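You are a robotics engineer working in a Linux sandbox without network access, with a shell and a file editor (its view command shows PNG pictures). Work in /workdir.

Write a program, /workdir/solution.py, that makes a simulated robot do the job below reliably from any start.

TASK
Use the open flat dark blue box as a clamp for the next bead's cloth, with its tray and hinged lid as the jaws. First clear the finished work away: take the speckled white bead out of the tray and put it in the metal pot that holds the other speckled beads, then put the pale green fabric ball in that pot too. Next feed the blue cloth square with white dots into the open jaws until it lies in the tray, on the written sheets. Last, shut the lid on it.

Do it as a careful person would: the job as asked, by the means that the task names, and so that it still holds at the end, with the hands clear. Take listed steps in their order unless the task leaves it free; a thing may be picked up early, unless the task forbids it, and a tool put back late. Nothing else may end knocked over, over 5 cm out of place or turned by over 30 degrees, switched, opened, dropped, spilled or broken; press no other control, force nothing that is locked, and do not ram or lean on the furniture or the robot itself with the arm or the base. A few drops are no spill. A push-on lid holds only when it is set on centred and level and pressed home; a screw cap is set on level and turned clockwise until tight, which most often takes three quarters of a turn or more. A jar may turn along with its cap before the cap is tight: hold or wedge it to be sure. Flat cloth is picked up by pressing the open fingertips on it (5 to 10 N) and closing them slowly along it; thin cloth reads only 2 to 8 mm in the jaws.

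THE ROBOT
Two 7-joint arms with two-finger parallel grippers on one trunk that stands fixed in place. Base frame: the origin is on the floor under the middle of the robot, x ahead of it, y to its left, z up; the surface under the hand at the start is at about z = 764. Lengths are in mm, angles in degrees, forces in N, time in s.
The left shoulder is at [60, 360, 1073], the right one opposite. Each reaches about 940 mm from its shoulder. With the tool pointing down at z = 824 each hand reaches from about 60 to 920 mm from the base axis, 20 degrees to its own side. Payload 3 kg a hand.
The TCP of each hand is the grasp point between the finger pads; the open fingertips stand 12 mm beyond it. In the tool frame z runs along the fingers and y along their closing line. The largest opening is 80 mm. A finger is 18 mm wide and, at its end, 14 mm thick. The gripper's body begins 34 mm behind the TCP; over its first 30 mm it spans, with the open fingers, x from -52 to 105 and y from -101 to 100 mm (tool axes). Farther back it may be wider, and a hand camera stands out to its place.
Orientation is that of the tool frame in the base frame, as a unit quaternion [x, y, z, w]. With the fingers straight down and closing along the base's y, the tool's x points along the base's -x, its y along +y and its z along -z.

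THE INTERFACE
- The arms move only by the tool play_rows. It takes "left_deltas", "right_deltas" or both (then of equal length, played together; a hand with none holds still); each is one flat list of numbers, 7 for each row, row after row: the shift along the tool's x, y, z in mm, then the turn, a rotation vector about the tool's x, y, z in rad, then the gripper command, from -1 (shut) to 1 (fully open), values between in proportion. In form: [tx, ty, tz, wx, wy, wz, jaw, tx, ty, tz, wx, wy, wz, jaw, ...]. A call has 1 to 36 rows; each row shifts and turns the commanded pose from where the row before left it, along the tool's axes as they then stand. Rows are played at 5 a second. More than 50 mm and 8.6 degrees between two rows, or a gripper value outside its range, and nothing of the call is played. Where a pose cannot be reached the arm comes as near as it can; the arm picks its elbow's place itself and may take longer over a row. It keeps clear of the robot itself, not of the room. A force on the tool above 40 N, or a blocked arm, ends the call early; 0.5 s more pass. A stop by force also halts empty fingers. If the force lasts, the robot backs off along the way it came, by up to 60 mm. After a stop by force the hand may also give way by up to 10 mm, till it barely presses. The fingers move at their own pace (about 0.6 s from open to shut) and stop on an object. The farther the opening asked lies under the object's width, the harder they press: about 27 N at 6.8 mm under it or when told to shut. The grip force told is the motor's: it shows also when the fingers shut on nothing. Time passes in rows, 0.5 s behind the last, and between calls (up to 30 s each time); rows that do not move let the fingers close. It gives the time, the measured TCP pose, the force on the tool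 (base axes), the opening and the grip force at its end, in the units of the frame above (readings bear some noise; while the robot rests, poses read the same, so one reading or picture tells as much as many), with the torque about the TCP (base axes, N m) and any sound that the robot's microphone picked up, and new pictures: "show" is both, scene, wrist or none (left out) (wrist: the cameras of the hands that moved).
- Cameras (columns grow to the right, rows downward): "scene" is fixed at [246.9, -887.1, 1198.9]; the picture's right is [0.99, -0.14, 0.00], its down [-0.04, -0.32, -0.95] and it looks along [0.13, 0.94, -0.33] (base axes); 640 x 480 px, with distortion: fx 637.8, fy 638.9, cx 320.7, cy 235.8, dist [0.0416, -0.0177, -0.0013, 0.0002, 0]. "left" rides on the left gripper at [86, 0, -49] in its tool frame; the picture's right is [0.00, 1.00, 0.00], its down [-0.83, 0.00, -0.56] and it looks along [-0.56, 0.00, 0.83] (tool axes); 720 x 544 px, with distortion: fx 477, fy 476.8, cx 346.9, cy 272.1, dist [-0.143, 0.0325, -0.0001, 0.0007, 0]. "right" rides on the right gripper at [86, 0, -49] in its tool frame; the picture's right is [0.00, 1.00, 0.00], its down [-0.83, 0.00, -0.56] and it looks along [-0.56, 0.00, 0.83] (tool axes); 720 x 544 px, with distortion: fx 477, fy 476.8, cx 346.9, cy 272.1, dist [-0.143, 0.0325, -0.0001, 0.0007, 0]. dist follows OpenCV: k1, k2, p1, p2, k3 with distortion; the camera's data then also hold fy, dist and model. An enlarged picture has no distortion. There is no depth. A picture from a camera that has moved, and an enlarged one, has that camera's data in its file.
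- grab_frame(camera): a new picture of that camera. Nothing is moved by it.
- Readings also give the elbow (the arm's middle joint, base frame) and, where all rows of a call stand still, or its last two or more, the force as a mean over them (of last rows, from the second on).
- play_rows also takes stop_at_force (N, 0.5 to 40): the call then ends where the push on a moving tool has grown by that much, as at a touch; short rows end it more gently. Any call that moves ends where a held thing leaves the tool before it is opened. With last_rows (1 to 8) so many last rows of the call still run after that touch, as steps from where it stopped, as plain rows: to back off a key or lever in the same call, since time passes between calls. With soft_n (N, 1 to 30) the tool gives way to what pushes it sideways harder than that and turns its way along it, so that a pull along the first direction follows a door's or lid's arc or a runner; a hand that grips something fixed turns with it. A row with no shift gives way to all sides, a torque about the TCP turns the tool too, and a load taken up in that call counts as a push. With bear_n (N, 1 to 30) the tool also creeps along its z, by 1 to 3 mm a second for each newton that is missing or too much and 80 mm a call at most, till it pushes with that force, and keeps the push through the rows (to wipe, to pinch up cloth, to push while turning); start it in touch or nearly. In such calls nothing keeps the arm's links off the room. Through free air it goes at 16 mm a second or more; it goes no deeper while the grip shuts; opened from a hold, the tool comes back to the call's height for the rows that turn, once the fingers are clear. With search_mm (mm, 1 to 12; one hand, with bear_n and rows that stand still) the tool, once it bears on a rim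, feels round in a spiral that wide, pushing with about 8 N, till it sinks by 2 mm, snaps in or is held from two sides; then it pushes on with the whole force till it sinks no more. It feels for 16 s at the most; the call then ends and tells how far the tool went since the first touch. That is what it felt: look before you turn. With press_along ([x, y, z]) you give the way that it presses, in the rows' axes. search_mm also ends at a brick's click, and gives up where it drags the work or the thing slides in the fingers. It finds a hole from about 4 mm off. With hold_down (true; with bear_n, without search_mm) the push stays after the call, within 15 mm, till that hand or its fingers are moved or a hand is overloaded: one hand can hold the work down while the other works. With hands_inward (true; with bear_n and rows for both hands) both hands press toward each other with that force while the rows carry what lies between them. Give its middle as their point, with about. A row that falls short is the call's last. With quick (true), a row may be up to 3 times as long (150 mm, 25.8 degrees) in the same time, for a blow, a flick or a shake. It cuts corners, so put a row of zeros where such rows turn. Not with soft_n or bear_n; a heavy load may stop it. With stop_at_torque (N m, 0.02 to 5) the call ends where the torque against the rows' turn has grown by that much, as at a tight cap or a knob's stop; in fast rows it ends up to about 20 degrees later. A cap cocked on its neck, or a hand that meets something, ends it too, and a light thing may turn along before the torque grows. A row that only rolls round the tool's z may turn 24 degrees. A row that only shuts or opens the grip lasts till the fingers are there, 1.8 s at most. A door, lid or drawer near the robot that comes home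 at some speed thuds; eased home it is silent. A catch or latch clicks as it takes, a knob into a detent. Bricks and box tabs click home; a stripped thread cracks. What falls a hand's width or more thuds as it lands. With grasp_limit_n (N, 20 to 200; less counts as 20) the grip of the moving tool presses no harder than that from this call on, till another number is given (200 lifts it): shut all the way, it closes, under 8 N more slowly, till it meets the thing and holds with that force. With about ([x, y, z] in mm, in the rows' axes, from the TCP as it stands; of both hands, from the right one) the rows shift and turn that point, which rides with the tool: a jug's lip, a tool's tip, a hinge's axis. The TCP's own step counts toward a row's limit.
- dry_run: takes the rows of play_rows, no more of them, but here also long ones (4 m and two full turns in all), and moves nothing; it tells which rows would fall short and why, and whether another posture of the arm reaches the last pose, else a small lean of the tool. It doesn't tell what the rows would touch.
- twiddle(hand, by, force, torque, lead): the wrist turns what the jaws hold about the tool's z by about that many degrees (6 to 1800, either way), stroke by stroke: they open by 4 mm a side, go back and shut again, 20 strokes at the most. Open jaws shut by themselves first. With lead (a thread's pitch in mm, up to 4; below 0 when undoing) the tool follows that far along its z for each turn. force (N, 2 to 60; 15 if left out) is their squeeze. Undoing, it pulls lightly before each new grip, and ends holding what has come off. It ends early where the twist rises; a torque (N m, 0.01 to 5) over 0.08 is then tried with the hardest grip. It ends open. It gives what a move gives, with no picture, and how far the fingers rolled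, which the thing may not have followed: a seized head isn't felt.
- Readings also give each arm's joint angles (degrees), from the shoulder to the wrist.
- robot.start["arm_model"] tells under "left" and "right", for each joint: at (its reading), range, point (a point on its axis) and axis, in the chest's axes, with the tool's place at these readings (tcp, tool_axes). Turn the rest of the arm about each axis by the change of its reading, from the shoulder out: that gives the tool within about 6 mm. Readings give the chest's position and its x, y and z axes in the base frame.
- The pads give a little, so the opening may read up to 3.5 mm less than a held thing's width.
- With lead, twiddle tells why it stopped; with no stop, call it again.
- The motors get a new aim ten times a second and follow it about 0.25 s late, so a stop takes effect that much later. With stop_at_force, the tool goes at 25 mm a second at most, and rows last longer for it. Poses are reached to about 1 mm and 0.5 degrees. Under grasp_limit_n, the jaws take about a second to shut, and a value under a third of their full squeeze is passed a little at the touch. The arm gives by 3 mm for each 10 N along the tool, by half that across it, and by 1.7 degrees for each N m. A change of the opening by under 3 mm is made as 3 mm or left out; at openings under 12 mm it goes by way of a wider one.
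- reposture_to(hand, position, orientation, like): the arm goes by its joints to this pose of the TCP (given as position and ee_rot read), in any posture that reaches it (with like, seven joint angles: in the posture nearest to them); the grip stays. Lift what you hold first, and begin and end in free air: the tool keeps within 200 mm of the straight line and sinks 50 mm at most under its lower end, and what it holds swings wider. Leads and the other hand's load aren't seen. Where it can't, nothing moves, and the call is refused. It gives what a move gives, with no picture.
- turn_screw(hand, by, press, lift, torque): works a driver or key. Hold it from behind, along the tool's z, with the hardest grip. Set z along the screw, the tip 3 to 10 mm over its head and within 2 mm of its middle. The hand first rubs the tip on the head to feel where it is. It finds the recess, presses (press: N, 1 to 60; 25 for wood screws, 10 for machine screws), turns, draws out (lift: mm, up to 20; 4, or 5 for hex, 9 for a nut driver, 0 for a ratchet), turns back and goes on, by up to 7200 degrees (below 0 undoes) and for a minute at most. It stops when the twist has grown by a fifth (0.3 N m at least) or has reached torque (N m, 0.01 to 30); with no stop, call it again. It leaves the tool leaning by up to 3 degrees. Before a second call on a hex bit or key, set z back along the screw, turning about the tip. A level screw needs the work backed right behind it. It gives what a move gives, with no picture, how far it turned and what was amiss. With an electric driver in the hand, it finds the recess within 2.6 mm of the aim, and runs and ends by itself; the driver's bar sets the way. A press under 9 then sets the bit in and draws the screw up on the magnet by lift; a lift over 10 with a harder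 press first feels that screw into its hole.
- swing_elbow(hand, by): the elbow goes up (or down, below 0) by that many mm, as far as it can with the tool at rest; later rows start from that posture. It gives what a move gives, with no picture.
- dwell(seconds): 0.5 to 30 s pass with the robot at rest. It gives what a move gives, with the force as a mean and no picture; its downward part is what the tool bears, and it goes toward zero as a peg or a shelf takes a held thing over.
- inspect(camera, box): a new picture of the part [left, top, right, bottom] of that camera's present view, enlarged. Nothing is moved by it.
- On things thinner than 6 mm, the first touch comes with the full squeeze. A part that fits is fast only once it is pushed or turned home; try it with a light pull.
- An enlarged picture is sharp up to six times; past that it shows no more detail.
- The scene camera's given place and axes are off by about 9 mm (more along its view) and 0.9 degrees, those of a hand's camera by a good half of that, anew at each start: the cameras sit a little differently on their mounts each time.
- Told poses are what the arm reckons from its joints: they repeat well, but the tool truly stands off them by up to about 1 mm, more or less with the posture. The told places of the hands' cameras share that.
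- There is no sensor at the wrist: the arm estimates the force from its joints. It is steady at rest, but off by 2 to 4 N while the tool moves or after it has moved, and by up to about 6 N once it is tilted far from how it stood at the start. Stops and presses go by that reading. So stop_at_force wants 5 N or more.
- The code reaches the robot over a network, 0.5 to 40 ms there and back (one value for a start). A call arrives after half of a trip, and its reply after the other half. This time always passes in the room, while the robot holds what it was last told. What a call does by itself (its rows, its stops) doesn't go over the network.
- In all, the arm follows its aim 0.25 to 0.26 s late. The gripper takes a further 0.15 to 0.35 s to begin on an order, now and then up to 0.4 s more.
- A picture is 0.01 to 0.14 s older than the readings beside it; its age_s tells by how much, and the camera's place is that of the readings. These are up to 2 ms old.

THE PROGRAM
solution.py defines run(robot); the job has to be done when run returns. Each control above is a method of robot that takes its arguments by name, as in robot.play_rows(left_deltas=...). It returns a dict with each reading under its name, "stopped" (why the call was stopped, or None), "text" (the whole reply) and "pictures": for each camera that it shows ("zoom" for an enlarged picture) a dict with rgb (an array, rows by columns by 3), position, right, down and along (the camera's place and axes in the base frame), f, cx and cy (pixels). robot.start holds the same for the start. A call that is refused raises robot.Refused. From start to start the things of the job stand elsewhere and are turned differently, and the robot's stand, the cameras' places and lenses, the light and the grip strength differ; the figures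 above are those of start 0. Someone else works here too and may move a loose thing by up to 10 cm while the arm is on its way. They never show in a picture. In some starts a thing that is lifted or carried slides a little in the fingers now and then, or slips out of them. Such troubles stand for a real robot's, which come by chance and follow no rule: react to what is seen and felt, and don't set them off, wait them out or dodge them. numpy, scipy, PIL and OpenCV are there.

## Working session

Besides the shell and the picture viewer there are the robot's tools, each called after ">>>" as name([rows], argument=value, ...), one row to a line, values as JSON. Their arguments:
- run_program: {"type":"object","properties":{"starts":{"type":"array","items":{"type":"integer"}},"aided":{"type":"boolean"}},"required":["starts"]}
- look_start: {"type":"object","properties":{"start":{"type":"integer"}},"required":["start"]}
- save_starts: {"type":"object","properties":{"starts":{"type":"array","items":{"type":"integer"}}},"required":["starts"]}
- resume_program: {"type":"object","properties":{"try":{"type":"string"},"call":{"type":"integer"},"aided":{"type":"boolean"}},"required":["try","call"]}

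Start 0 reads:
t: 0.0
left_position: [387.5, 360.9, 1130.9]
left_ee_rot: [0.0, 1.0, 0.0, 0.0]
left_wrist_force: [0.0, 0.0, 0.0]
left_ft_torque: [0.0, 0.0, 0.0]
left_finger_gap: 80.1
left_finger_force: 0.1
left_joint angles: [2.1, -42.5, -1.8, 148.1, -1.3, 74.4, 1.1]
left_elbow: [-92.9, 368.1, 1361.8]
right_position: [549.2, -118.1, 1134.6]
right_ee_rot: [0.0, 1.0, 0.0, 0.0]
right_wrist_force: [0.0, 0.0, 0.0]
right_ft_torque: [0.0, 0.0, 0.0]
right_finger_gap: 80.1
right_finger_force: 0.0
right_joint angles: [21.6, -2.6, 4.7, 112.1, 0.2, 70.5, 26.2]
right_elbow: [121.0, -328.9, 1391.7]
chest position: [-0.0, 0.1, 1073.2]
chest axes: [[1.0, 0.0, 0.0], [0.0, 1.0, 0.0], [0.0, 0.0, 1.0]]
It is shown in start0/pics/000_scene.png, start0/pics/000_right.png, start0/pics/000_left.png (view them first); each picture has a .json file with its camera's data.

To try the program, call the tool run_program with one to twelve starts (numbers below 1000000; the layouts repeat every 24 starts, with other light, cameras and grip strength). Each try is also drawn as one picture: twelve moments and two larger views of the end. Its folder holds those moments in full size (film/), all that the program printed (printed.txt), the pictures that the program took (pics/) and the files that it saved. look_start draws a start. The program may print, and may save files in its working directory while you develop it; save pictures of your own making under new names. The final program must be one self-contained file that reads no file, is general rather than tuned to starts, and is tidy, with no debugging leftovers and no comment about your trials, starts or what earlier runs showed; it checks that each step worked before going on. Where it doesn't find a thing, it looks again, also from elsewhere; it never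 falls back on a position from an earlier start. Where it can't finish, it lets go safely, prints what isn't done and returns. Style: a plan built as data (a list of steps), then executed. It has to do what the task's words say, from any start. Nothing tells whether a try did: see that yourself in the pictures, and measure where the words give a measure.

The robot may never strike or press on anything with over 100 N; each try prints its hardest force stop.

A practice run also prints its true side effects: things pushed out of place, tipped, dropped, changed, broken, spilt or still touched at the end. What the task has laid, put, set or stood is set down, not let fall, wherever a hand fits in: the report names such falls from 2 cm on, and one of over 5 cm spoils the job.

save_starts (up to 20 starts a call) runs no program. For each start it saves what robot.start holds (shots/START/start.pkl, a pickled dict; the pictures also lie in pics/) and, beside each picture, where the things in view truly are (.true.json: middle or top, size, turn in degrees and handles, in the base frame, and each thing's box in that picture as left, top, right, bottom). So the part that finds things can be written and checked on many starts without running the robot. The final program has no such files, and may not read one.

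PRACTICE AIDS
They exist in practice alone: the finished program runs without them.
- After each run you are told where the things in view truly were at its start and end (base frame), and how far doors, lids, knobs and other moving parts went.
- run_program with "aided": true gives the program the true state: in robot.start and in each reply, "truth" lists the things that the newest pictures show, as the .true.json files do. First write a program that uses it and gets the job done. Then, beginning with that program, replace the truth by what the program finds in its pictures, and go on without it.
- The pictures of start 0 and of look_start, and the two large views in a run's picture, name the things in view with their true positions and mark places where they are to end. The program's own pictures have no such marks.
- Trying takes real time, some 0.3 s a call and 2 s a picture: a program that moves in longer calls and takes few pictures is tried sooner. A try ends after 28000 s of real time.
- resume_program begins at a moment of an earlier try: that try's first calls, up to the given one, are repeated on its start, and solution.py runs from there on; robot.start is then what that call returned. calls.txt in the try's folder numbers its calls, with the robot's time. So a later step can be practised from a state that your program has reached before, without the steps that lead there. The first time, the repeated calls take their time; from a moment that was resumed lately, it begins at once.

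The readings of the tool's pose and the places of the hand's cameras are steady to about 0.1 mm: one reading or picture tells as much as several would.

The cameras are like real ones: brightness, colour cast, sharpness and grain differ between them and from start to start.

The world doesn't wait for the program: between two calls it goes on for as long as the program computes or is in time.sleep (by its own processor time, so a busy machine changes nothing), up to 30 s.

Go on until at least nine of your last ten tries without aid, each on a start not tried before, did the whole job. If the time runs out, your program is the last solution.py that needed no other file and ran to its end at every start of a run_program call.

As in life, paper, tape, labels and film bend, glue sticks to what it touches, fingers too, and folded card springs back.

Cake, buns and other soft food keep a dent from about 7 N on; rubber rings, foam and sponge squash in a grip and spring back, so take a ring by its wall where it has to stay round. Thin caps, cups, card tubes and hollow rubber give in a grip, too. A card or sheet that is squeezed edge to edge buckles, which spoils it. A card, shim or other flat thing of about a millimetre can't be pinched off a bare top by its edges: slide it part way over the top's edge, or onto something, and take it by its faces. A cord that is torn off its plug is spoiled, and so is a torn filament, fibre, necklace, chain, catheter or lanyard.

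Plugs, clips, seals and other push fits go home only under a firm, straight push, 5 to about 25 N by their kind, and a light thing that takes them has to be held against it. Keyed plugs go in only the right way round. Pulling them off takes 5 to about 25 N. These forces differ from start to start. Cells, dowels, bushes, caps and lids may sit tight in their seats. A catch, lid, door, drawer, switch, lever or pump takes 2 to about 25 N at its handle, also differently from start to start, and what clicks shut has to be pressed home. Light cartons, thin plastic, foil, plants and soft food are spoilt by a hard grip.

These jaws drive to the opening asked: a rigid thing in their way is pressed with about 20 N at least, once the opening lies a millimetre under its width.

```bash
cd /workdir; ls -laR . | head -50; cat start0/pics/*.json; nproc; free -g
```

```text
.:
total 16
drwxr-xr-x  4 agent agent 4096 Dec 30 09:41 .
drwxr-xr-x 22 root  root  4096 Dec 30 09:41 ..
drwxr-xr-x  2 agent agent 4096 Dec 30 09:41 pics
drwxr-xr-x  3 agent agent 4096 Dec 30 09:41 start0

./pics:
total 8
drwxr-xr-x 2 agent agent 4096 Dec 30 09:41 .
drwxr-xr-x 4 agent agent 4096 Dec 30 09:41 ..

./start0:
total 12
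drwxr-xr-x 3 agent agent 4096 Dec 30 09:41 .
drwxr-xr-x 4 agent agent 4096 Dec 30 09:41 ..
drwxr-xr-x 2 agent agent 4096 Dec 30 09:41 pics

./start0/pics:
total 1444
drwxr-xr-x 2 agent agent   4096 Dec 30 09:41 .
drwxr-xr-x 3 agent agent   4096 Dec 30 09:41 ..
-rw-r--r-- 1 agent agent    273 Jan  1  1970 000_left.json
-rw-r--r-- 1 agent agent 513943 Jan  1  1970 000_left.png
-rw-r--r-- 1 agent agent    272 Jan  1  1970 000_right.json
-rw-r--r-- 1 agent agent 510204 Jan  1  1970 000_right.png
-rw-r--r-- 1 agent agent    270 Jan  1  1970 000_scene.json
-rw-r--r-- 1 agent agent 429089 Jan  1  1970 000_scene.png
{"position": [301.6, 361.1, 1180.2], "right": [0.0006, 1.0, -0.0007], "down": [0.8259, -0.0001, 0.5638], "along": [0.5638, -0.0008, -0.8259], "f": 477.0, "cx": 346.9, "cy": 272.1, "fy": 476.8, "dist": [-0.143, 0.0325, -0.0001, 0.0007, 0], "model": "radial", "age_s": 0.021}{"position": [463.5, -116.7, 1183.4], "right": [0.0008, 1.0, -0.0008], "down": [0.826, -0.0002, 0.5638], "along": [0.5638, -0.0011, -0.826], "f": 477.0, "cx": 346.9, "cy": 272.1, "fy": 476.8, "dist": [-0.143, 0.0325, -0.0001, 0.0007, 0], "model": "radial", "age_s": 0.046}{"position": [246.9, -887.1, 1198.9], "right": [0.9908, -0.1354, 0.0], "down": [-0.044, -0.322, -0.9457], "along": [0.128, 0.937, -0.325], "f": 637.8, "cx": 320.7, "cy": 235.8, "fy": 638.9, "dist": [0.0416, -0.0177, -0.0013, 0.0002, 0], "model": "radial", "age_s": 0.02}2
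               total        used        free      shared  buff/cache   available
Mem:               3           0           3           0           0           3
Swap:              0           0           0
```

View /workdir/start0/pics/000_scene.png

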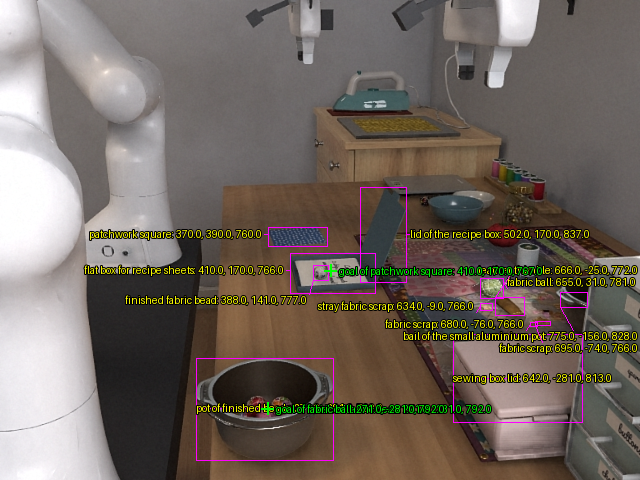

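View /workdir/start0/pics/000_right.png

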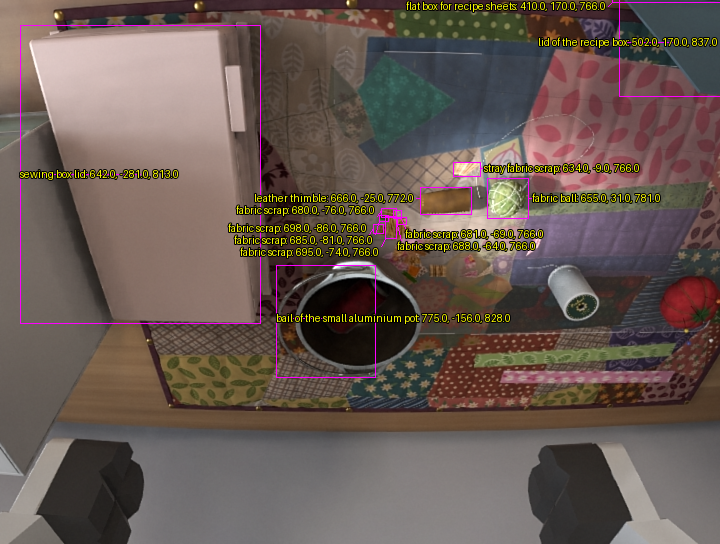

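View /workdir/start0/pics/000_left.png

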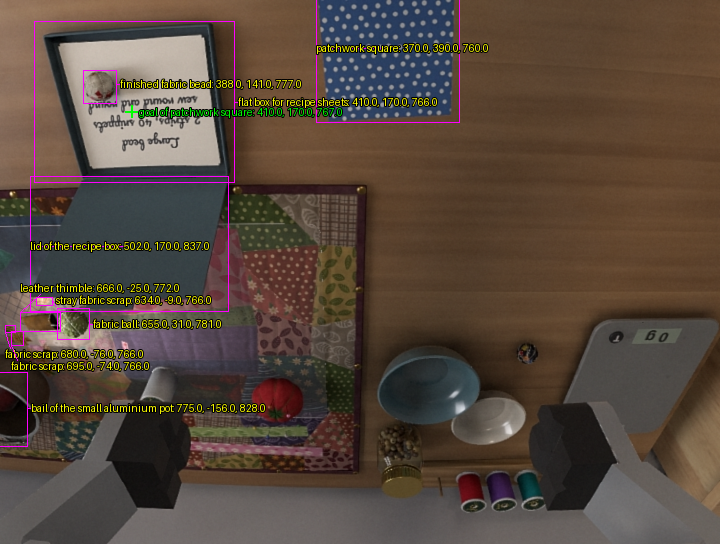

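>>> save_starts(starts=[0,1,2,3,4,5,6,7,8,9,10,11])

```text
shots/0: start.pkl, pics/000_scene.true.json, pics/000_right.true.json, pics/000_left.true.json
shots/1: start.pkl, pics/000_scene.true.json, pics/000_right.true.json, pics/000_left.true.json
shots/2: start.pkl, pics/000_scene.true.json, pics/000_right.true.json, pics/000_left.true.json
shots/3: start.pkl, pics/000_scene.true.json, pics/000_right.true.json, pics/000_left.true.json
shots/4: start.pkl, pics/000_scene.true.json, pics/000_right.true.json, pics/000_left.true.json
shots/5: start.pkl, pics/000_scene.true.json, pics/000_right.true.json, pics/000_left.true.json
shots/6: start.pkl, pics/000_scene.true.json, pics/000_right.true.json, pics/000_left.true.json
shots/7: start.pkl, pics/000_scene.true.json, pics/000_right.true.json, pics/000_left.true.json
shots/8: start.pkl, pics/000_scene.true.json, pics/000_right.true.json, pics/000_left.true.json
shots/9: start.pkl, pics/000_scene.true.json, pics/000_right.true.json, pics/000_left.true.json
shots/10: start.pkl, pics/000_scene.true.json, pics/000_right.true.json, pics/000_left.true.json
shots/11: start.pkl, pics/000_scene.true.json, pics/000_right.true.json, pics/000_left.true.json
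```

```bash
cd /workdir; ls -R shots/0; cat shots/0/pics/000_scene.true.json; echo; cat shots/0/pics/000_left.true.json; echo; python3 -c "
import pickle
d=pickle.load(open('shots/0/start.pkl','rb'))
for k,v in d.items():
    if k=='pictures':
        for c,p in v.items(): print(c,{a:(b if a!='rgb' else b.shape) for a,b in p.items()})
    else: print(k,':',v)
"
```

```text
shots/0:
pics
start.pkl

shots/0/pics:
000_left.json
000_left.png
000_left.true.json
000_right.json
000_right.png
000_right.true.json
000_scene.json
000_scene.png
000_scene.true.json
{"time_s": 0.0, "things": [{"name": "finished fabric bead", "centre": [388.0, 141.0, 777.0], "size": [26.0, 26.0, 25.0], "yaw": -91.0, "tilt": 12, "foot_top_z": [761.0, 792.0], "box": [313, 265, 328, 280]}, {"name": "pot of finished beads", "centre": [271.0, -281.0, 790.0], "size": [122.0, 148.0, 61.0], "yaw": -91.0, "tilt": 0, "foot_top_z": [760.0, 821.0], "box": [196, 358, 333, 460]}, {"name": "fabric ball", "centre": [655.0, 31.0, 781.0], "size": [34.0, 36.0, 30.0], "yaw": -90.0, "tilt": 0, "foot_top_z": [766.0, 796.0], "box": [480, 278, 503, 298]}, {"name": "patchwork square", "centre": [370.0, 390.0, 760.0], "corners": [[429.0, 339.0, 760.0], [421.0, 449.0, 760.0], [311.0, 441.0, 760.0], [319.0, 331.0, 760.0]], "top_z": 760.0, "own_corners": [[311.0, 441.0, 760.0], [319.0, 331.0, 760.0], [429.0, 339.0, 760.0], [421.0, 449.0, 760.0]], "lies_open": 1.0, "box": [268, 227, 327, 246]}, {"name": "flat box for recipe sheets", "centre": [410.0, 170.0, 766.0], "size": [148.0, 135.0, 12.0], "yaw": -90.0, "tilt": 0, "foot_top_z": [760.0, 772.0], "box": [290, 253, 375, 293]}, {"name": "lid of the recipe box", "centre": [502.0, 170.0, 837.0], "handles": [[526.0, 170.0, 904.0]], "moves": "turns", "axis": [0.0, 1.0, 0.0], "pivot":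 [478.0, 170.0, 772.0], "now": 110.0, "shut_open": [0.0, 110.0], "box": [360, 187, 406, 282]}, {"name": "sewing box lid", "centre": [642.0, -281.0, 813.0], "handles": [[558.0, -199.0, 815.0]], "moves": "turns", "axis": [1.0, -0.01, 0.0], "pivot": [641.0, -358.0, 807.0], "now": -0.0, "shut_open": [0.0, 93.0], "box": [453, 334, 582, 422]}, {"name": "bail of the small aluminium pot", "centre": [775.0, -156.0, 828.0], "handles": [[778.0, -183.0, 828.0]], "moves": "turns", "axis": [-1.0, -0.09, 0.0], "pivot": [770.0, -97.0, 825.0], "now": -0.0, "shut_open": [0.0, 165.0], "box": [560, 292, 587, 307]}, {"name": "fabric scrap", "centre": [680.0, -76.0, 766.0], "corners": [[685.0, -70.0, 767.0], [677.0, -71.0, 766.0], [675.0, -81.0, 766.0], [682.0, -84.0, 766.0]], "top_z": 767.0, "own_corners": [[677.0, -71.0, 766.0], [675.0, -81.0, 766.0], [682.0, -84.0, 766.0], [685.0, -70.0, 767.0]], "lies_open": 1.0, "box": [530, 322, 537, 326]}, {"name": "stray fabric scrap", "centre": [634.0, -9.0, 766.0], "corners": [[640.0, -7.0, 766.0], [628.0, 5.0, 766.0], [627.0, -17.0, 766.0], [639.0, -18.0, 766.0]], "top_z": 766.0, "own_corners": [[628.0, 5.0, 766.0], [627.0, -17.0, 766.0], [639.0, -18.0, 766.0], [640.0, -7.0, 766.0]], "lies_open": 1.0, "box": [480, 303, 492, 310]}, {"name": "leather thimble", "centre": [666.0, -25.0, 772.0], "size": [46.0, 25.0, 12.0], "yaw": -82.0, "tilt": 0, "foot_top_z": [766.0, 778.0], "box": [495, 297, 524, 315]}, {"name": "fabric scrap", "centre": [685.0, -81.0, 766.0], "corners": [[689.0, -77.0, 766.0], [683.0, -77.0, 767.0], [681.0, -85.0, 766.0], [687.0, -86.0, 766.0]], "top_z": 767.0, "own_corners": [[683.0, -77.0, 767.0], [681.0, -85.0, 766.0], [687.0, -86.0, 766.0], [689.0, -77.0, 766.0]], "lies_open": 1.0}, {"name": "fabric scrap", "centre": [681.0, -69.0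, 766.0], "corners": [[686.0, -69.0, 766.0], [682.0, -65.0, 766.0], [677.0, -68.0, 766.0], [677.0, -72.0, 766.0]], "top_z": 766.0, "own_corners": [[677.0, -68.0, 766.0], [677.0, -72.0, 766.0], [686.0, -69.0, 766.0], [682.0, -65.0, 766.0]], "lies_open": 1.0}, {"name": "fabric scrap", "centre": [688.0, -64.0, 766.0], "corners": [[690.0, -68.0, 766.0], [692.0, -59.0, 766.0], [685.0, -60.0, 766.0], [685.0, -69.0, 766.0]], "top_z": 766.0, "own_corners": [[685.0, -60.0, 766.0], [685.0, -69.0, 766.0], [690.0, -68.0, 766.0], [692.0, -59.0, 766.0]], "lies_open": 1.0}, {"name": "fabric scrap", "centre": [698.0, -86.0, 766.0], "corners": [[702.0, -91.0, 766.0], [692.0, -81.0, 766.0], [692.0, -81.0, 766.0], [702.0, -91.0, 766.0]], "top_z": 766.0, "own_corners": [[692.0, -81.0, 766.0], [699.0, -90.0, 766.0], [702.0, -91.0, 766.0], [700.0, -83.0, 766.0]], "lies_open": 1.0}, {"name": "fabric scrap", "centre": [695.0, -74.0, 766.0], "corners": [[709.0, -70.0, 766.0], [686.0, -69.0, 767.0], [684.0, -78.0, 766.0], [703.0, -79.0, 766.0]], "top_z": 767.0, "own_corners": [[686.0, -69.0, 767.0], [684.0, -78.0, 766.0], [703.0, -79.0, 766.0], [709.0, -70.0, 766.0]], "lies_open": 1.0, "box": [535, 321, 550, 325]}]}
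{"time_s": 0.0, "things": [{"name": "finished fabric bead", "centre": [388.0, 141.0, 777.0], "size": [26.0, 26.0, 25.0], "yaw": -91.0, "tilt": 12, "foot_top_z": [761.0, 792.0], "box": [83, 70, 116, 103]}, {"name": "pot of finished beads", "centre": [271.0, -281.0, 790.0], "size": [122.0, 148.0, 61.0], "yaw": -91.0, "tilt": 0, "foot_top_z": [760.0, 821.0]}, {"name": "fabric ball", "centre": [655.0, 31.0, 781.0], "size": [34.0, 36.0, 30.0], "yaw": -90.0, "tilt": 0, "foot_top_z": [766.0, 796.0], "box": [57, 308, 89, 339]}, {"name": "patchwork square", "centre": [370.0, 390.0, 760.0], "corners": [[429.0, 339.0, 760.0], [421.0, 449.0, 760.0], [311.0, 441.0, 760.0], [319.0, 331.0, 760.0]], "top_z": 760.0, "own_corners": [[311.0, 441.0, 760.0], [319.0, 331.0, 760.0], [429.0, 339.0, 760.0], [421.0, 449.0, 760.0]], "lies_open": 1.0, "box": [316, -21, 459, 122]}, {"name": "flat box for recipe sheets", "centre": [410.0, 170.0, 766.0], "size": [148.0, 135.0, 12.0], "yaw": -90.0, "tilt": 0, "foot_top_z": [760.0, 772.0], "box": [34, 21, 234, 182]}, {"name": "lid of the recipe box", "centre": [502.0, 170.0, 837.0], "handles": [[526.0, 170.0, 904.0]], "moves": "turns", "axis": [0.0, 1.0, 0.0], "pivot": [478.0, 170.0, 772.0], "now": 110.0, "shut_open": [0.0, 110.0], "box": [30, 176, 228, 311]}, {"name": "sewing box lid", "centre": [642.0, -281.0, 813.0], "handles": [[558.0, -199.0, 815.0]], "moves": "turns", "axis": [1.0, -0.01, 0.0], "pivot": [641.0, -358.0, 807.0], "now": -0.0, "shut_open": [0.0, 93.0]}, {"name": "bail of the small aluminium pot", "centre": [775.0, -156.0, 828.0], "handles": [[778.0, -183.0, 828.0]], "moves": "turns", "axis": [-1.0, -0.09, 0.0], "pivot": [770.0, -97.0, 825.0], "now": -0.0, "shut_open": [0.0, 165.0], "box": [-40, 372, 27, 446]}, {"name": "fabric scrap",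 "centre": [680.0, -76.0, 766.0], "corners": [[685.0, -70.0, 767.0], [677.0, -71.0, 766.0], [675.0, -81.0, 766.0], [682.0, -84.0, 766.0]], "top_z": 767.0, "own_corners": [[677.0, -71.0, 766.0], [675.0, -81.0, 766.0], [682.0, -84.0, 766.0], [685.0, -70.0, 767.0]], "lies_open": 1.0, "box": [5, 325, 15, 332]}, {"name": "stray fabric scrap", "centre": [634.0, -9.0, 766.0], "corners": [[640.0, -7.0, 766.0], [628.0, 5.0, 766.0], [627.0, -17.0, 766.0], [639.0, -18.0, 766.0]], "top_z": 766.0, "own_corners": [[628.0, 5.0, 766.0], [627.0, -17.0, 766.0], [639.0, -18.0, 766.0], [640.0, -7.0, 766.0]], "lies_open": 1.0, "box": [36, 297, 52, 305]}, {"name": "leather thimble", "centre": [666.0, -25.0, 772.0], "size": [46.0, 25.0, 12.0], "yaw": -82.0, "tilt": 0, "foot_top_z": [766.0, 778.0], "box": [20, 312, 60, 331]}, {"name": "fabric scrap", "centre": [685.0, -81.0, 766.0], "corners": [[689.0, -77.0, 766.0], [683.0, -77.0, 767.0], [681.0, -85.0, 766.0], [687.0, -86.0, 766.0]], "top_z": 767.0, "own_corners": [[683.0, -77.0, 767.0], [681.0, -85.0, 766.0], [687.0, -86.0, 766.0], [689.0, -77.0, 766.0]], "lies_open": 1.0}, {"name": "fabric scrap", "centre": [681.0, -69.0, 766.0], "corners": [[686.0, -69.0, 766.0], [682.0, -65.0, 766.0], [677.0, -68.0, 766.0], [677.0, -72.0, 766.0]], "top_z": 766.0, "own_corners": [[677.0, -68.0, 766.0], [677.0, -72.0, 766.0], [686.0, -69.0, 766.0], [682.0, -65.0, 766.0]], "lies_open": 1.0}, {"name": "fabric scrap", "centre": [688.0, -64.0, 766.0], "corners": [[690.0, -68.0, 766.0], [692.0, -59.0, 766.0], [685.0, -60.0, 766.0], [685.0, -69.0, 766.0]], "top_z": 766.0, "own_corners": [[685.0, -60.0, 766.0], [685.0, -69.0, 766.0], [690.0, -68.0, 766.0], [692.0, -59.0, 766.0]], "lies_open": 1.0}, {"name": "fabric scrap", "centre": [698.0, -86.0, 766.0], "corners":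 [[702.0, -91.0, 766.0], [692.0, -81.0, 766.0], [692.0, -81.0, 766.0], [702.0, -91.0, 766.0]], "top_z": 766.0, "own_corners": [[692.0, -81.0, 766.0], [699.0, -90.0, 766.0], [702.0, -91.0, 766.0], [700.0, -83.0, 766.0]], "lies_open": 1.0}, {"name": "fabric scrap", "centre": [695.0, -74.0, 766.0], "corners": [[709.0, -70.0, 766.0], [686.0, -69.0, 767.0], [684.0, -78.0, 766.0], [703.0, -79.0, 766.0]], "top_z": 767.0, "own_corners": [[686.0, -69.0, 767.0], [684.0, -78.0, 766.0], [703.0, -79.0, 766.0], [709.0, -70.0, 766.0]], "lies_open": 1.0, "box": [11, 331, 23, 345]}]}
stopped : None
text : t: 0.0
left_position: [387.5, 360.9, 1130.9]
left_ee_rot: [0.0, 1.0, 0.0, 0.0]
left_wrist_force: [0.0, 0.0, 0.0]
left_ft_torque: [0.0, 0.0, 0.0]
left_finger_gap: 80.1
left_finger_force: 0.1
left_joint angles: [2.1, -42.5, -1.8, 148.1, -1.3, 74.4, 1.1]
left_elbow: [-92.9, 368.1, 1361.8]
right_position: [549.2, -118.1, 1134.6]
right_ee_rot: [0.0, 1.0, 0.0, 0.0]
right_wrist_force: [0.0, 0.0, 0.0]
right_ft_torque: [0.0, 0.0, 0.0]
right_finger_gap: 80.1
right_finger_force: 0.0
right_joint angles: [21.6, -2.6, 4.7, 112.1, 0.2, 70.5, 26.2]
right_elbow: [121.0, -328.9, 1391.7]
chest position: [-0.0, 0.1, 1073.2]
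chest axes: [[1.0, 0.0, 0.0], [0.0, 1.0, 0.0], [0.0, 0.0, 1.0]]
t : 0.0
left_position : [387.5, 360.9, 1130.9]
left_ee_rot : [0.0, 1.0, 0.0, 0.0]
left_wrist_force : [0.0, 0.0, 0.0]
left_ft_torque : [0.0, 0.0, 0.0]
left_finger_gap : 80.1
left_finger_force : 0.1
left_joint angles : [2.1, -42.5, -1.8, 148.1, -1.3, 74.4, 1.1]
left_elbow : [-92.9, 368.1, 1361.8]
right_position : [549.2, -118.1, 1134.6]
right_ee_rot : [0.0, 1.0, 0.0, 0.0]
right_wrist_force : [0.0, 0.0, 0.0]
right_ft_torque : [0.0, 0.0, 0.0]
right_finger_gap : 80.1
right_finger_force : 0.0
right_joint angles : [21.6, -2.6, 4.7, 112.1, 0.2, 70.5, 26.2]
right_elbow : [121.0, -328.9, 1391.7]
chest position : [-0.0, 0.1, 1073.2]
chest axes : [[1.0, 0.0, 0.0], [0.0, 1.0, 0.0], [0.0, 0.0, 1.0]]
scene {'position': array([ 246.9, -887.1, 1198.9]), 'right': array([ 0.9908, -0.1354,  0.    ]), 'down': array([-0.044 , -0.322 , -0.9457]), 'along': array([ 0.128,  0.937, -0.325]), 'f': 637.8, 'cx': 320.7, 'cy': 235.8, 'fy': 638.9, 'dist': array([ 0.0416, -0.0177, -0.0013,  0.0002,  0.    ]), 'model': 'radial', 'age_s': 0.02, 'rgb': (480, 640, 3)}
right {'position': array([ 463.5, -116.7, 1183.4]), 'right': array([ 8.e-04,  1.e+00, -8.e-04]), 'down': array([ 8.260e-01, -2.000e-04,  5.638e-01]), 'along': array([ 0.5638, -0.0011, -0.826 ]), 'f': 477.0, 'cx': 346.9, 'cy': 272.1, 'fy': 476.8, 'dist': array([-1.43e-01,  3.25e-02, -1.00e-04,  7.00e-04,  0.00e+00]), 'model': 'radial', 'age_s': 0.046, 'rgb': (544, 720, 3)}
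left {'position': array([ 301.6,  361.1, 1180.2]), 'right': array([ 6.e-04,  1.e+00, -7.e-04]), 'down': array([ 8.259e-01, -1.000e-04,  5.638e-01]), 'along': array([ 5.638e-01, -8.000e-04, -8.259e-01]), 'f': 477.0, 'cx': 346.9, 'cy': 272.1, 'fy': 476.8, 'dist': array([-1.43e-01,  3.25e-02, -1.00e-04,  7.00e-04,  0.00e+00]), 'model': 'radial', 'age_s': 0.021, 'rgb': (544, 720, 3)}
arm_model : {'left': {'at': [2.11, -42.52, -1.84, 148.09, -1.3, 74.39, 1.09], 'range': [[-164.0, 164.0], [-99.0, 99.0], [-164.0, 164.0], [6.0, 174.0], [-164.0, 164.0], [-33.0, 179.0], [-209.0, 119.0]], 'point': [[60.0, 360.0, 0.0], [60.0, 360.0, 0.0], [-153.4, 367.9, 232.9], [-92.6, 368.3, 288.6], [299.4, 362.6, 264.9], [299.4, 362.6, 264.9], [387.5, 360.9, 157.9]], 'axis': [[0.0, 0.0, -1.0], [0.0369, 0.9993, 0.0], [0.6753, -0.0249, -0.7371], [0.0131, 0.9997, -0.0217], [-0.963, 0.0185, 0.2687], [0.0192, 0.9998, 0.0001], [-0.0004, 0.0, 1.0]], 'slides': [False, False, False, False, False, False, False], 'tcp': [387.5, 360.9, 57.9], 'tool_axes': [[-1.0, 0.0003, -0.0004], [0.0003, 1.0, 0.0], [0.0004, 0.0, -1.0]]}, 'right': {'at': [21.56, -2.55, 4.66, 112.08, 0.22, 70.46, 26.19], 'range': [[-164.0, 164.0], [-99.0, 99.0], [-164.0, 164.0], [6.0, 174.0], [-164.0, 164.0], [-33.0, 179.0], [-209.0, 119.0]], 'point': [[60.0, -360.0, 0.0], [60.0, -360.0, 0.0], [46.9, -365.2, 315.7], [120.9, -328.7, 319.3], [470.3, -156.8, 268.7], [470.3, -156.8, 268.7], [549.4, -118.1, 161.7]], 'axis': [[0.0, 0.0, 1.0], [-0.3674, 0.93, 0.0], [-0.0414, -0.0164, 0.999], [-0.4418, 0.8971, -0.0036], [0.846, 0.4153, -0.3344], [-0.4406, 0.8977, 0.0], [0.0001, 0.0, -1.0]], 'slides': [False, False, False, False, False, False, False], 'tcp': [549.4, -118.1, 61.7], 'tool_axes': [[-1.0, 0.0008, -0.0001], [0.0007, 1.0, 0.0], [0.0001, 0.0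, -1.0]]}}
```

```bash
cd /workdir; cat > summ.py <<'E'
import pickle,json,glob,sys,os
for s in sorted(int(x) for x in os.listdir('shots')):
    d=pickle.load(open(f'shots/{s}/start.pkl','rb'))
    T={}
    for c in ['scene','left','right']:
        for t in json.load(open(f'shots/{s}/pics/000_{c}.true.json'))['things']:
            T.setdefault(t['name'],t)
    print(s,'L',d['left_position'],d['left_ee_rot'],'R',d['right_position'],d['right_ee_rot'],'chest',d['chest position'],'cam',d['pictures']['scene']['position'])
    for n in ['finished fabric bead','pot of finished beads','fabric ball','patchwork square','flat box for recipe sheets','lid of the recipe box','leather thimble','sewing box lid','bail of the small aluminium pot']:
        t=T.get(n)
        if t is None: print('   ',n,None); continue
        print('   ',n,{k:v for k,v in t.items() if k in('centre','size','yaw','pivot','axis','now','corners','handles','foot_top_z')})
    print('   others',[n for n in T])
E
python3 summ.py | cut -c1-260 | grep -v others
```

```text
0 L [387.5, 360.9, 1130.9] [0.0, 1.0, 0.0, 0.0] R [549.2, -118.1, 1134.6] [0.0, 1.0, 0.0, 0.0] chest [-0.0, 0.1, 1073.2] cam [ 246.9 -887.1 1198.9]
    finished fabric bead {'centre': [388.0, 141.0, 777.0], 'size': [26.0, 26.0, 25.0], 'yaw': -91.0, 'foot_top_z': [761.0, 792.0]}
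    pot of finished beads {'centre': [271.0, -281.0, 790.0], 'size': [122.0, 148.0, 61.0], 'yaw': -91.0, 'foot_top_z': [760.0, 821.0]}
    fabric ball {'centre': [655.0, 31.0, 781.0], 'size': [34.0, 36.0, 30.0], 'yaw': -90.0, 'foot_top_z': [766.0, 796.0]}
    patchwork square {'centre': [370.0, 390.0, 760.0], 'corners': [[429.0, 339.0, 760.0], [421.0, 449.0, 760.0], [311.0, 441.0, 760.0], [319.0, 331.0, 760.0]]}
    flat box for recipe sheets {'centre': [410.0, 170.0, 766.0], 'size': [148.0, 135.0, 12.0], 'yaw': -90.0, 'foot_top_z': [760.0, 772.0]}
    lid of the recipe box {'centre': [502.0, 170.0, 837.0], 'handles': [[526.0, 170.0, 904.0]], 'axis': [0.0, 1.0, 0.0], 'pivot': [478.0, 170.0, 772.0], 'now': 110.0}
    leather thimble {'centre': [666.0, -25.0, 772.0], 'size': [46.0, 25.0, 12.0], 'yaw': -82.0, 'foot_top_z': [766.0, 778.0]}
    sewing box lid {'centre': [642.0, -281.0, 813.0], 'handles': [[558.0, -199.0, 815.0]], 'axis': [1.0, -0.01, 0.0], 'pivot': [641.0, -358.0, 807.0], 'now': -0.0}
    bail of the small aluminium pot {'centre': [775.0, -156.0, 828.0], 'handles': [[778.0, -183.0, 828.0]], 'axis': [-1.0, -0.09, 0.0], 'pivot': [770.0, -97.0, 825.0], 'now': -0.0}
1 L [459.4, 258.0, 1139.5] [0.001, 1.0, 0.0, 0.0] R [491.2, -148.9, 1048.6] [0.0, 1.0, 0.0, 0.0] chest [-0.1, -0.0, 1072.9] cam [ 402.4 -953.6 1307.2]
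    finished fabric bead {'centre': [388.0, 41.0, 777.0], 'size': [26.0, 26.0, 25.0], 'yaw': -91.0, 'foot_top_z': [761.0, 792.0]}
    pot of finished beads {'centre': [333.0, -426.0, 790.0], 'size': [122.0, 148.0, 61.0], 'yaw': 64.0, 'foot_top_z': [760.0, 821.0]}
    fabric ball {'centre': [655.0, -69.0, 781.0], 'size': [34.0, 36.0, 30.0], 'yaw': -90.0, 'foot_top_z': [766.0, 796.0]}
    patchwork square {'centre': [370.0, 290.0, 760.0], 'corners': [[429.0, 239.0, 760.0], [421.0, 349.0, 760.0], [311.0, 341.0, 760.0], [319.0, 231.0, 760.0]]}
    flat box for recipe sheets {'centre': [410.0, 70.0, 766.0], 'size': [148.0, 135.0, 12.0], 'yaw': -90.0, 'foot_top_z': [760.0, 772.0]}
    lid of the recipe box {'centre': [502.0, 70.0, 837.0], 'handles': [[526.0, 70.0, 904.0]], 'axis': [0.0, 1.0, 0.0], 'pivot': [478.0, 70.0, 772.0], 'now': 110.0}
    leather thimble {'centre': [666.0, -125.0, 772.0], 'size': [46.0, 25.0, 12.0], 'yaw': -82.0, 'foot_top_z': [766.0, 778.0]}
    sewing box lid None
    bail of the small aluminium pot None
2 L [434.2, 313.1, 1118.5] [0.0, 1.0, 0.0, 0.0] R [665.4, -111.4, 1131.1] [0.0, 1.0, 0.0, 0.0] chest [-0.0, 0.1, 1072.9] cam [ 428.2  815.8 1121.9]
    finished fabric bead {'centre': [388.0, 91.0, 777.0], 'size': [26.0, 26.0, 25.0], 'yaw': -91.0, 'foot_top_z': [761.0, 792.0]}
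    pot of finished beads {'centre': [385.0, -292.0, 790.0], 'size': [122.0, 148.0, 61.0], 'yaw': -155.0, 'foot_top_z': [760.0, 821.0]}
    fabric ball {'centre': [655.0, -19.0, 781.0], 'size': [34.0, 36.0, 30.0], 'yaw': -90.0, 'foot_top_z': [766.0, 796.0]}
    patchwork square {'centre': [370.0, 340.0, 760.0], 'corners': [[429.0, 289.0, 760.0], [421.0, 399.0, 760.0], [311.0, 391.0, 760.0], [319.0, 281.0, 760.0]]}
    flat box for recipe sheets {'centre': [410.0, 120.0, 766.0], 'size': [148.0, 135.0, 12.0], 'yaw': -90.0, 'foot_top_z': [760.0, 772.0]}
    lid of the recipe box {'centre': [502.0, 120.0, 837.0], 'handles': [[526.0, 120.0, 904.0]], 'axis': [0.0, 1.0, 0.0], 'pivot': [478.0, 120.0, 772.0], 'now': 110.0}
    leather thimble {'centre': [666.0, -75.0, 772.0], 'size': [46.0, 25.0, 12.0], 'yaw': -82.0, 'foot_top_z': [766.0, 778.0]}
    sewing box lid None
    bail of the small aluminium pot {'centre': [775.0, -206.0, 828.0], 'handles': [[778.0, -233.0, 828.0]], 'axis': [-1.0, -0.09, 0.0], 'pivot': [770.0, -147.0, 825.0], 'now': -0.0}
3 L [596.2, 289.1, 1055.0] [-0.001, 1.0, 0.0, 0.001] R [632.9, -185.6, 1105.0] [0.0, 1.0, 0.001, 0.001] chest [-0.0, 0.1, 1073.1] cam [ 272.   799.5 1119.8]
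    finished fabric bead {'centre': [388.0, 41.0, 777.0], 'size': [26.0, 26.0, 25.0], 'yaw': -91.0, 'foot_top_z': [761.0, 792.0]}
    pot of finished beads {'centre': [330.0, -231.0, 790.0], 'size': [122.0, 148.0, 61.0], 'yaw': 144.0, 'foot_top_z': [760.0, 821.0]}
    fabric ball {'centre': [655.0, -69.0, 781.0], 'size': [34.0, 36.0, 30.0], 'yaw': -90.0, 'foot_top_z': [766.0, 796.0]}
    patchwork square {'centre': [370.0, 290.0, 760.0], 'corners': [[429.0, 239.0, 760.0], [421.0, 349.0, 760.0], [311.0, 341.0, 760.0], [319.0, 231.0, 760.0]]}
    flat box for recipe sheets {'centre': [410.0, 70.0, 766.0], 'size': [148.0, 135.0, 12.0], 'yaw': -90.0, 'foot_top_z': [760.0, 772.0]}
    lid of the recipe box {'centre': [502.0, 70.0, 837.0], 'handles': [[526.0, 70.0, 904.0]], 'axis': [0.0, 1.0, 0.0], 'pivot': [478.0, 70.0, 772.0], 'now': 110.0}
    leather thimble None
    sewing box lid None
    bail of the small aluminium pot {'centre': [775.0, -256.0, 828.0], 'handles': [[778.0, -283.0, 828.0]], 'axis': [-1.0, -0.09, 0.0], 'pivot': [770.0, -197.0, 825.0], 'now': -0.0}
4 L [502.7, 263.0, 1068.2] [0.0, 1.0, 0.0, 0.0] R [656.4, -215.4, 1057.3] [0.001, 1.0, 0.0, 0.0] chest [0.1, -0.2, 1073.2] cam [ 194.1 -927.4 1271.5]
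    finished fabric bead {'centre': [388.0, 41.0, 777.0], 'size': [26.0, 26.0, 25.0], 'yaw': -91.0, 'foot_top_z': [761.0, 792.0]}
    pot of finished beads {'centre': [306.0, -409.0, 790.0], 'size': [122.0, 148.0, 61.0], 'yaw': 168.0, 'foot_top_z': [760.0, 821.0]}
    fabric ball {'centre': [655.0, -70.0, 781.0], 'size': [34.0, 36.0, 30.0], 'yaw': -90.0, 'foot_top_z': [766.0, 796.0]}
    patchwork square {'centre': [370.0, 290.0, 760.0], 'corners': [[429.0, 239.0, 760.0], [421.0, 349.0, 760.0], [311.0, 341.0, 760.0], [319.0, 231.0, 760.0]]}
    flat box for recipe sheets {'centre': [410.0, 70.0, 766.0], 'size': [148.0, 135.0, 12.0], 'yaw': -90.0, 'foot_top_z': [760.0, 772.0]}
    lid of the recipe box {'centre': [502.0, 70.0, 837.0], 'handles': [[526.0, 70.0, 904.0]], 'axis': [0.0, 1.0, 0.0], 'pivot': [478.0, 70.0, 772.0], 'now': 110.0}
    leather thimble None
    sewing box lid {'centre': [641.0, -381.0, 813.0], 'handles': [[558.0, -300.0, 815.0]], 'axis': [1.0, -0.01, 0.0], 'pivot': [641.0, -458.0, 807.0], 'now': -0.0}
    bail of the small aluminium pot {'centre': [775.0, -256.0, 828.0], 'handles': [[778.0, -283.0, 828.0]], 'axis': [-1.0, -0.09, 0.0], 'pivot': [770.0, -197.0, 825.0], 'now': -0.0}
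5 L [431.4, 349.5, 1090.5] [0.0, 1.0, 0.0, 0.0] R [511.0, -127.7, 1122.7] [0.0, 1.0, 0.0, 0.0] chest [-0.1, -0.0, 1073.0] cam [ 132.1 -667.5 1151.7]
    finished fabric bead {'centre': [388.0, 91.0, 777.0], 'size': [26.0, 26.0, 25.0], 'yaw': -91.0, 'foot_top_z': [761.0, 792.0]}
    pot of finished beads {'centre': [374.0, -109.0, 790.0], 'size': [122.0, 148.0, 61.0], 'yaw': 177.0, 'foot_top_z': [760.0, 821.0]}
    fabric ball {'centre': [655.0, -19.0, 781.0], 'size': [34.0, 36.0, 30.0], 'yaw': -90.0, 'foot_top_z': [766.0, 796.0]}
    patchwork square {'centre': [370.0, 340.0, 760.0], 'corners': [[429.0, 289.0, 760.0], [421.0, 399.0, 760.0], [311.0, 391.0, 760.0], [319.0, 281.0, 760.0]]}
    flat box for recipe sheets {'centre': [410.0, 120.0, 766.0], 'size': [148.0, 135.0, 12.0], 'yaw': -90.0, 'foot_top_z': [760.0, 772.0]}
    lid of the recipe box {'centre': [502.0, 120.0, 837.0], 'handles': [[526.0, 120.0, 904.0]], 'axis': [0.0, 1.0, 0.0], 'pivot': [478.0, 120.0, 772.0], 'now': 110.0}
    leather thimble {'centre': [666.0, -75.0, 772.0], 'size': [46.0, 25.0, 12.0], 'yaw': -82.0, 'foot_top_z': [766.0, 778.0]}
    sewing box lid {'centre': [642.0, -331.0, 813.0], 'handles': [[558.0, -249.0, 815.0]], 'axis': [1.0, -0.01, 0.0], 'pivot': [641.0, -408.0, 807.0], 'now': -0.0}
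    bail of the small aluminium pot None
6 L [596.0, 351.6, 1049.4] [-0.001, 1.0, 0.0, 0.0] R [672.3, -102.5, 1133.1] [-0.001, 1.0, -0.001, 0.001] chest [0.1, -0.1, 1073.2] cam [ 359.1  877.5 1207.7]
    finished fabric bead {'centre': [388.0, 91.0, 777.0], 'size': [26.0, 26.0, 25.0], 'yaw': -91.0, 'foot_top_z': [761.0, 792.0]}
    pot of finished beads {'centre': [344.0, -88.0, 790.0], 'size': [122.0, 148.0, 61.0], 'yaw': -162.0, 'foot_top_z': [760.0, 821.0]}
    fabric ball {'centre': [655.0, -19.0, 781.0], 'size': [34.0, 36.0, 30.0], 'yaw': -90.0, 'foot_top_z': [766.0, 796.0]}
    patchwork square {'centre': [370.0, 340.0, 760.0], 'corners': [[429.0, 289.0, 760.0], [421.0, 399.0, 760.0], [311.0, 391.0, 760.0], [319.0, 281.0, 760.0]]}
    flat box for recipe sheets {'centre': [410.0, 120.0, 766.0], 'size': [148.0, 135.0, 12.0], 'yaw': -90.0, 'foot_top_z': [760.0, 772.0]}
    lid of the recipe box {'centre': [502.0, 120.0, 837.0], 'handles': [[526.0, 120.0, 904.0]], 'axis': [0.0, 1.0, 0.0], 'pivot': [478.0, 120.0, 772.0], 'now': 110.0}
    leather thimble None
    sewing box lid None
    bail of the small aluminium pot {'centre': [775.0, -206.0, 828.0], 'handles': [[778.0, -233.0, 828.0]], 'axis': [-1.0, -0.09, 0.0], 'pivot': [770.0, -147.0, 825.0], 'now': -0.0}
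7 L [396.4, 345.6, 1089.9] [0.0, 1.0, 0.0, 0.0] R [600.5, -89.3, 1121.8] [0.0, 1.0, 0.0, 0.0] chest [0.1, -0.1, 1073.2] cam [ 250.  -657.4 1241.3]
    finished fabric bead {'centre': [388.0, 91.0, 777.0], 'size': [26.0, 26.0, 25.0], 'yaw': -91.0, 'foot_top_z': [761.0, 792.0]}
    pot of finished beads {'centre': [390.0, -101.0, 790.0], 'size': [122.0, 148.0, 61.0], 'yaw': 58.0, 'foot_top_z': [760.0, 821.0]}
    fabric ball {'centre': [655.0, -20.0, 781.0], 'size': [34.0, 36.0, 30.0], 'yaw': -90.0, 'foot_top_z': [766.0, 796.0]}
    patchwork square {'centre': [370.0, 340.0, 760.0], 'corners': [[429.0, 289.0, 760.0], [421.0, 399.0, 760.0], [311.0, 391.0, 760.0], [319.0, 281.0, 760.0]]}
    flat box for recipe sheets {'centre': [410.0, 120.0, 766.0], 'size': [148.0, 135.0, 12.0], 'yaw': -90.0, 'foot_top_z': [760.0, 772.0]}
    lid of the recipe box {'centre': [502.0, 120.0, 837.0], 'handles': [[526.0, 120.0, 904.0]], 'axis': [0.0, 1.0, 0.0], 'pivot': [478.0, 120.0, 772.0], 'now': 110.0}
    leather thimble {'centre': [666.0, -75.0, 772.0], 'size': [46.0, 25.0, 12.0], 'yaw': -82.0, 'foot_top_z': [766.0, 778.0]}
    sewing box lid None
    bail of the small aluminium pot {'centre': [775.0, -206.0, 828.0], 'handles': [[778.0, -233.0, 828.0]], 'axis': [-1.0, -0.09, 0.0], 'pivot': [770.0, -147.0, 825.0], 'now': -0.0}
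8 L [479.5, 289.6, 1086.3] [0.0, 1.0, 0.0, 0.0] R [653.0, -234.1, 1136.3] [-0.001, 1.0, 0.0, 0.0] chest [0.1, -0.0, 1073.1] cam [ 301.3 -938.6 1187.5]
    finished fabric bead {'centre': [388.0, 41.0, 777.0], 'size': [26.0, 26.0, 25.0], 'yaw': -91.0, 'foot_top_z': [761.0, 792.0]}
    pot of finished beads {'centre': [335.0, -367.0, 790.0], 'size': [122.0, 148.0, 61.0], 'yaw': -29.0, 'foot_top_z': [760.0, 821.0]}
    fabric ball {'centre': [655.0, -69.0, 781.0], 'size': [34.0, 36.0, 30.0], 'yaw': -90.0, 'foot_top_z': [766.0, 796.0]}
    patchwork square {'centre': [370.0, 290.0, 760.0], 'corners': [[429.0, 239.0, 760.0], [421.0, 349.0, 760.0], [311.0, 341.0, 760.0], [319.0, 231.0, 760.0]]}
    flat box for recipe sheets {'centre': [410.0, 70.0, 766.0], 'size': [148.0, 135.0, 12.0], 'yaw': -90.0, 'foot_top_z': [760.0, 772.0]}
    lid of the recipe box {'centre': [502.0, 70.0, 837.0], 'handles': [[526.0, 70.0, 904.0]], 'axis': [0.0, 1.0, 0.0], 'pivot': [478.0, 70.0, 772.0], 'now': 110.0}
    leather thimble None
    sewing box lid {'centre': [642.0, -381.0, 813.0], 'handles': [[558.0, -299.0, 815.0]], 'axis': [1.0, -0.01, 0.0], 'pivot': [641.0, -458.0, 807.0], 'now': -0.0}
    bail of the small aluminium pot {'centre': [775.0, -256.0, 828.0], 'handles': [[778.0, -283.0, 828.0]], 'axis': [-1.0, -0.09, 0.0], 'pivot': [770.0, -197.0, 825.0], 'now': -0.0}
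9 L [378.8, 372.5, 1071.5] [0.0, 1.0, 0.0, 0.0] R [633.5, -45.2, 1142.8] [0.0, 1.0, 0.001, 0.001] chest [0.1, -0.0, 1072.9] cam [  322.4 -1165.7  1256.8]
    finished fabric bead {'centre': [388.0, 141.0, 777.0], 'size': [26.0, 26.0, 25.0], 'yaw': -91.0, 'foot_top_z': [761.0, 792.0]}
    pot of finished beads {'centre': [386.0, -252.0, 790.0], 'size': [122.0, 148.0, 61.0], 'yaw': 33.0, 'foot_top_z': [760.0, 821.0]}
    fabric ball {'centre': [655.0, 31.0, 781.0], 'size': [34.0, 36.0, 30.0], 'yaw': -90.0, 'foot_top_z': [766.0, 796.0]}
    patchwork square {'centre': [370.0, 390.0, 760.0], 'corners': [[429.0, 339.0, 760.0], [421.0, 449.0, 760.0], [311.0, 441.0, 760.0], [319.0, 331.0, 760.0]]}
    flat box for recipe sheets {'centre': [410.0, 170.0, 766.0], 'size': [148.0, 135.0, 12.0], 'yaw': -90.0, 'foot_top_z': [760.0, 772.0]}
    lid of the recipe box {'centre': [502.0, 170.0, 837.0], 'handles': [[526.0, 170.0, 904.0]], 'axis': [0.0, 1.0, 0.0], 'pivot': [478.0, 170.0, 772.0], 'now': 110.0}
    leather thimble {'centre': [666.0, -25.0, 772.0], 'size': [46.0, 25.0, 12.0], 'yaw': -82.0, 'foot_top_z': [766.0, 778.0]}
    sewing box lid None
    bail of the small aluminium pot {'centre': [775.0, -156.0, 828.0], 'handles': [[778.0, -183.0, 828.0]], 'axis': [-1.0, -0.09, 0.0], 'pivot': [770.0, -97.0, 825.0], 'now': -0.0}
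10 L [528.3, 271.1, 1071.3] [0.0, 1.0, 0.001, -0.001] R [646.1, -190.2, 1050.2] [0.0, 1.0, -0.001, 0.0] chest [0.1, 0.0, 1073.0] cam [ 265.   773.8 1274.2]
    finished fabric bead {'centre': [388.0, 91.0, 777.0], 'size': [26.0, 26.0, 25.0], 'yaw': -91.0, 'foot_top_z': [761.0, 792.0]}
    pot of finished beads {'centre': [377.0, -335.0, 790.0], 'size': [122.0, 148.0, 61.0], 'yaw': -174.0, 'foot_top_z': [760.0, 821.0]}
    fabric ball {'centre': [655.0, -19.0, 781.0], 'size': [34.0, 36.0, 30.0], 'yaw': -90.0, 'foot_top_z': [766.0, 796.0]}
    patchwork square {'centre': [370.0, 340.0, 760.0], 'corners': [[429.0, 289.0, 760.0], [421.0, 399.0, 760.0], [311.0, 391.0, 760.0], [319.0, 281.0, 760.0]]}
    flat box for recipe sheets {'centre': [410.0, 120.0, 766.0], 'size': [148.0, 135.0, 12.0], 'yaw': -90.0, 'foot_top_z': [760.0, 772.0]}
    lid of the recipe box {'centre': [502.0, 120.0, 837.0], 'handles': [[526.0, 120.0, 904.0]], 'axis': [0.0, 1.0, 0.0], 'pivot': [478.0, 120.0, 772.0], 'now': 110.0}
    leather thimble None
    sewing box lid {'centre': [642.0, -331.0, 813.0], 'handles': [[558.0, -249.0, 815.0]], 'axis': [1.0, -0.01, 0.0], 'pivot': [641.0, -408.0, 807.0], 'now': -0.0}
    bail of the small aluminium pot {'centre': [775.0, -206.0, 828.0], 'handles': [[778.0, -233.0, 828.0]], 'axis': [-1.0, -0.09, 0.0], 'pivot': [770.0, -147.0, 825.0], 'now': -0.0}
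11 L [538.9, 420.0, 1101.5] [0.0, 1.0, 0.0, 0.0] R [606.3, -132.0, 1111.3] [0.001, 1.0, 0.0, -0.001] chest [0.2, 0.0, 1072.8] cam [ 109.2 -702.6 1182.7]
    finished fabric bead {'centre': [388.0, 91.0, 777.0], 'size': [26.0, 26.0, 25.0], 'yaw': -91.0, 'foot_top_z': [761.0, 792.0]}
    pot of finished beads {'centre': [361.0, -165.0, 790.0], 'size': [122.0, 148.0, 61.0], 'yaw': -56.0, 'foot_top_z': [760.0, 821.0]}
    fabric ball {'centre': [655.0, -20.0, 781.0], 'size': [34.0, 36.0, 30.0], 'yaw': -90.0, 'foot_top_z': [766.0, 796.0]}
    patchwork square {'centre': [370.0, 340.0, 760.0], 'corners': [[429.0, 289.0, 760.0], [421.0, 399.0, 760.0], [311.0, 391.0, 760.0], [319.0, 281.0, 760.0]]}
    flat box for recipe sheets {'centre': [410.0, 120.0, 766.0], 'size': [148.0, 135.0, 12.0], 'yaw': -90.0, 'foot_top_z': [760.0, 772.0]}
    lid of the recipe box {'centre': [502.0, 120.0, 837.0], 'handles': [[526.0, 120.0, 904.0]], 'axis': [0.0, 1.0, 0.0], 'pivot': [478.0, 120.0, 772.0], 'now': 110.0}
    leather thimble {'centre': [666.0, -75.0, 772.0], 'size': [46.0, 25.0, 12.0], 'yaw': -82.0, 'foot_top_z': [766.0, 778.0]}
    sewing box lid None
    bail of the small aluminium pot {'centre': [775.0, -206.0, 828.0], 'handles': [[778.0, -233.0, 828.0]], 'axis': [-1.0, -0.09, 0.0], 'pivot': [770.0, -147.0, 825.0], 'now': -0.0}
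```

```bash
cd /workdir; cat > mont.py <<'E'
import sys,cv2,numpy as np
out=sys.argv[1]; cols=int(sys.argv[2]); sc=float(sys.argv[3]); fs=sys.argv[4:]
ims=[]
for f in fs:
    im=cv2.imread(f); im=cv2.resize(im,None,fx=sc,fy=sc,interpolation=cv2.INTER_AREA)
    cv2.putText(im,f[-34:],(3,12),0,0.4,(0,255,255),1); ims.append(im)
H=max(i.shape[0] for i in ims);W=max(i.shape[1] for i in ims)
rows=(len(ims)+cols-1)//cols
M=np.zeros((rows*H,cols*W,3),np.uint8)
for k,i in enumerate(ims):
    r,c=divmod(k,cols); M[r*H:r*H+i.shape[0],c*W:c*W+i.shape[1]]=i
cv2.imwrite(out,M)
E
mkdir -p v; python3 mont.py v/a.png 4 0.7 $(for i in 0 1 2 3 4 5 6 7 8 9 10 11; do echo shots/$i/pics/000_scene.png; done);  python3 mont.py v/b.png 4 0.62 $(for i in 0 1 2 3 4 5 6 7 8 9 10 11; do echo shots/$i/pics/000_left.png; done)
```

```text
(no output)
```

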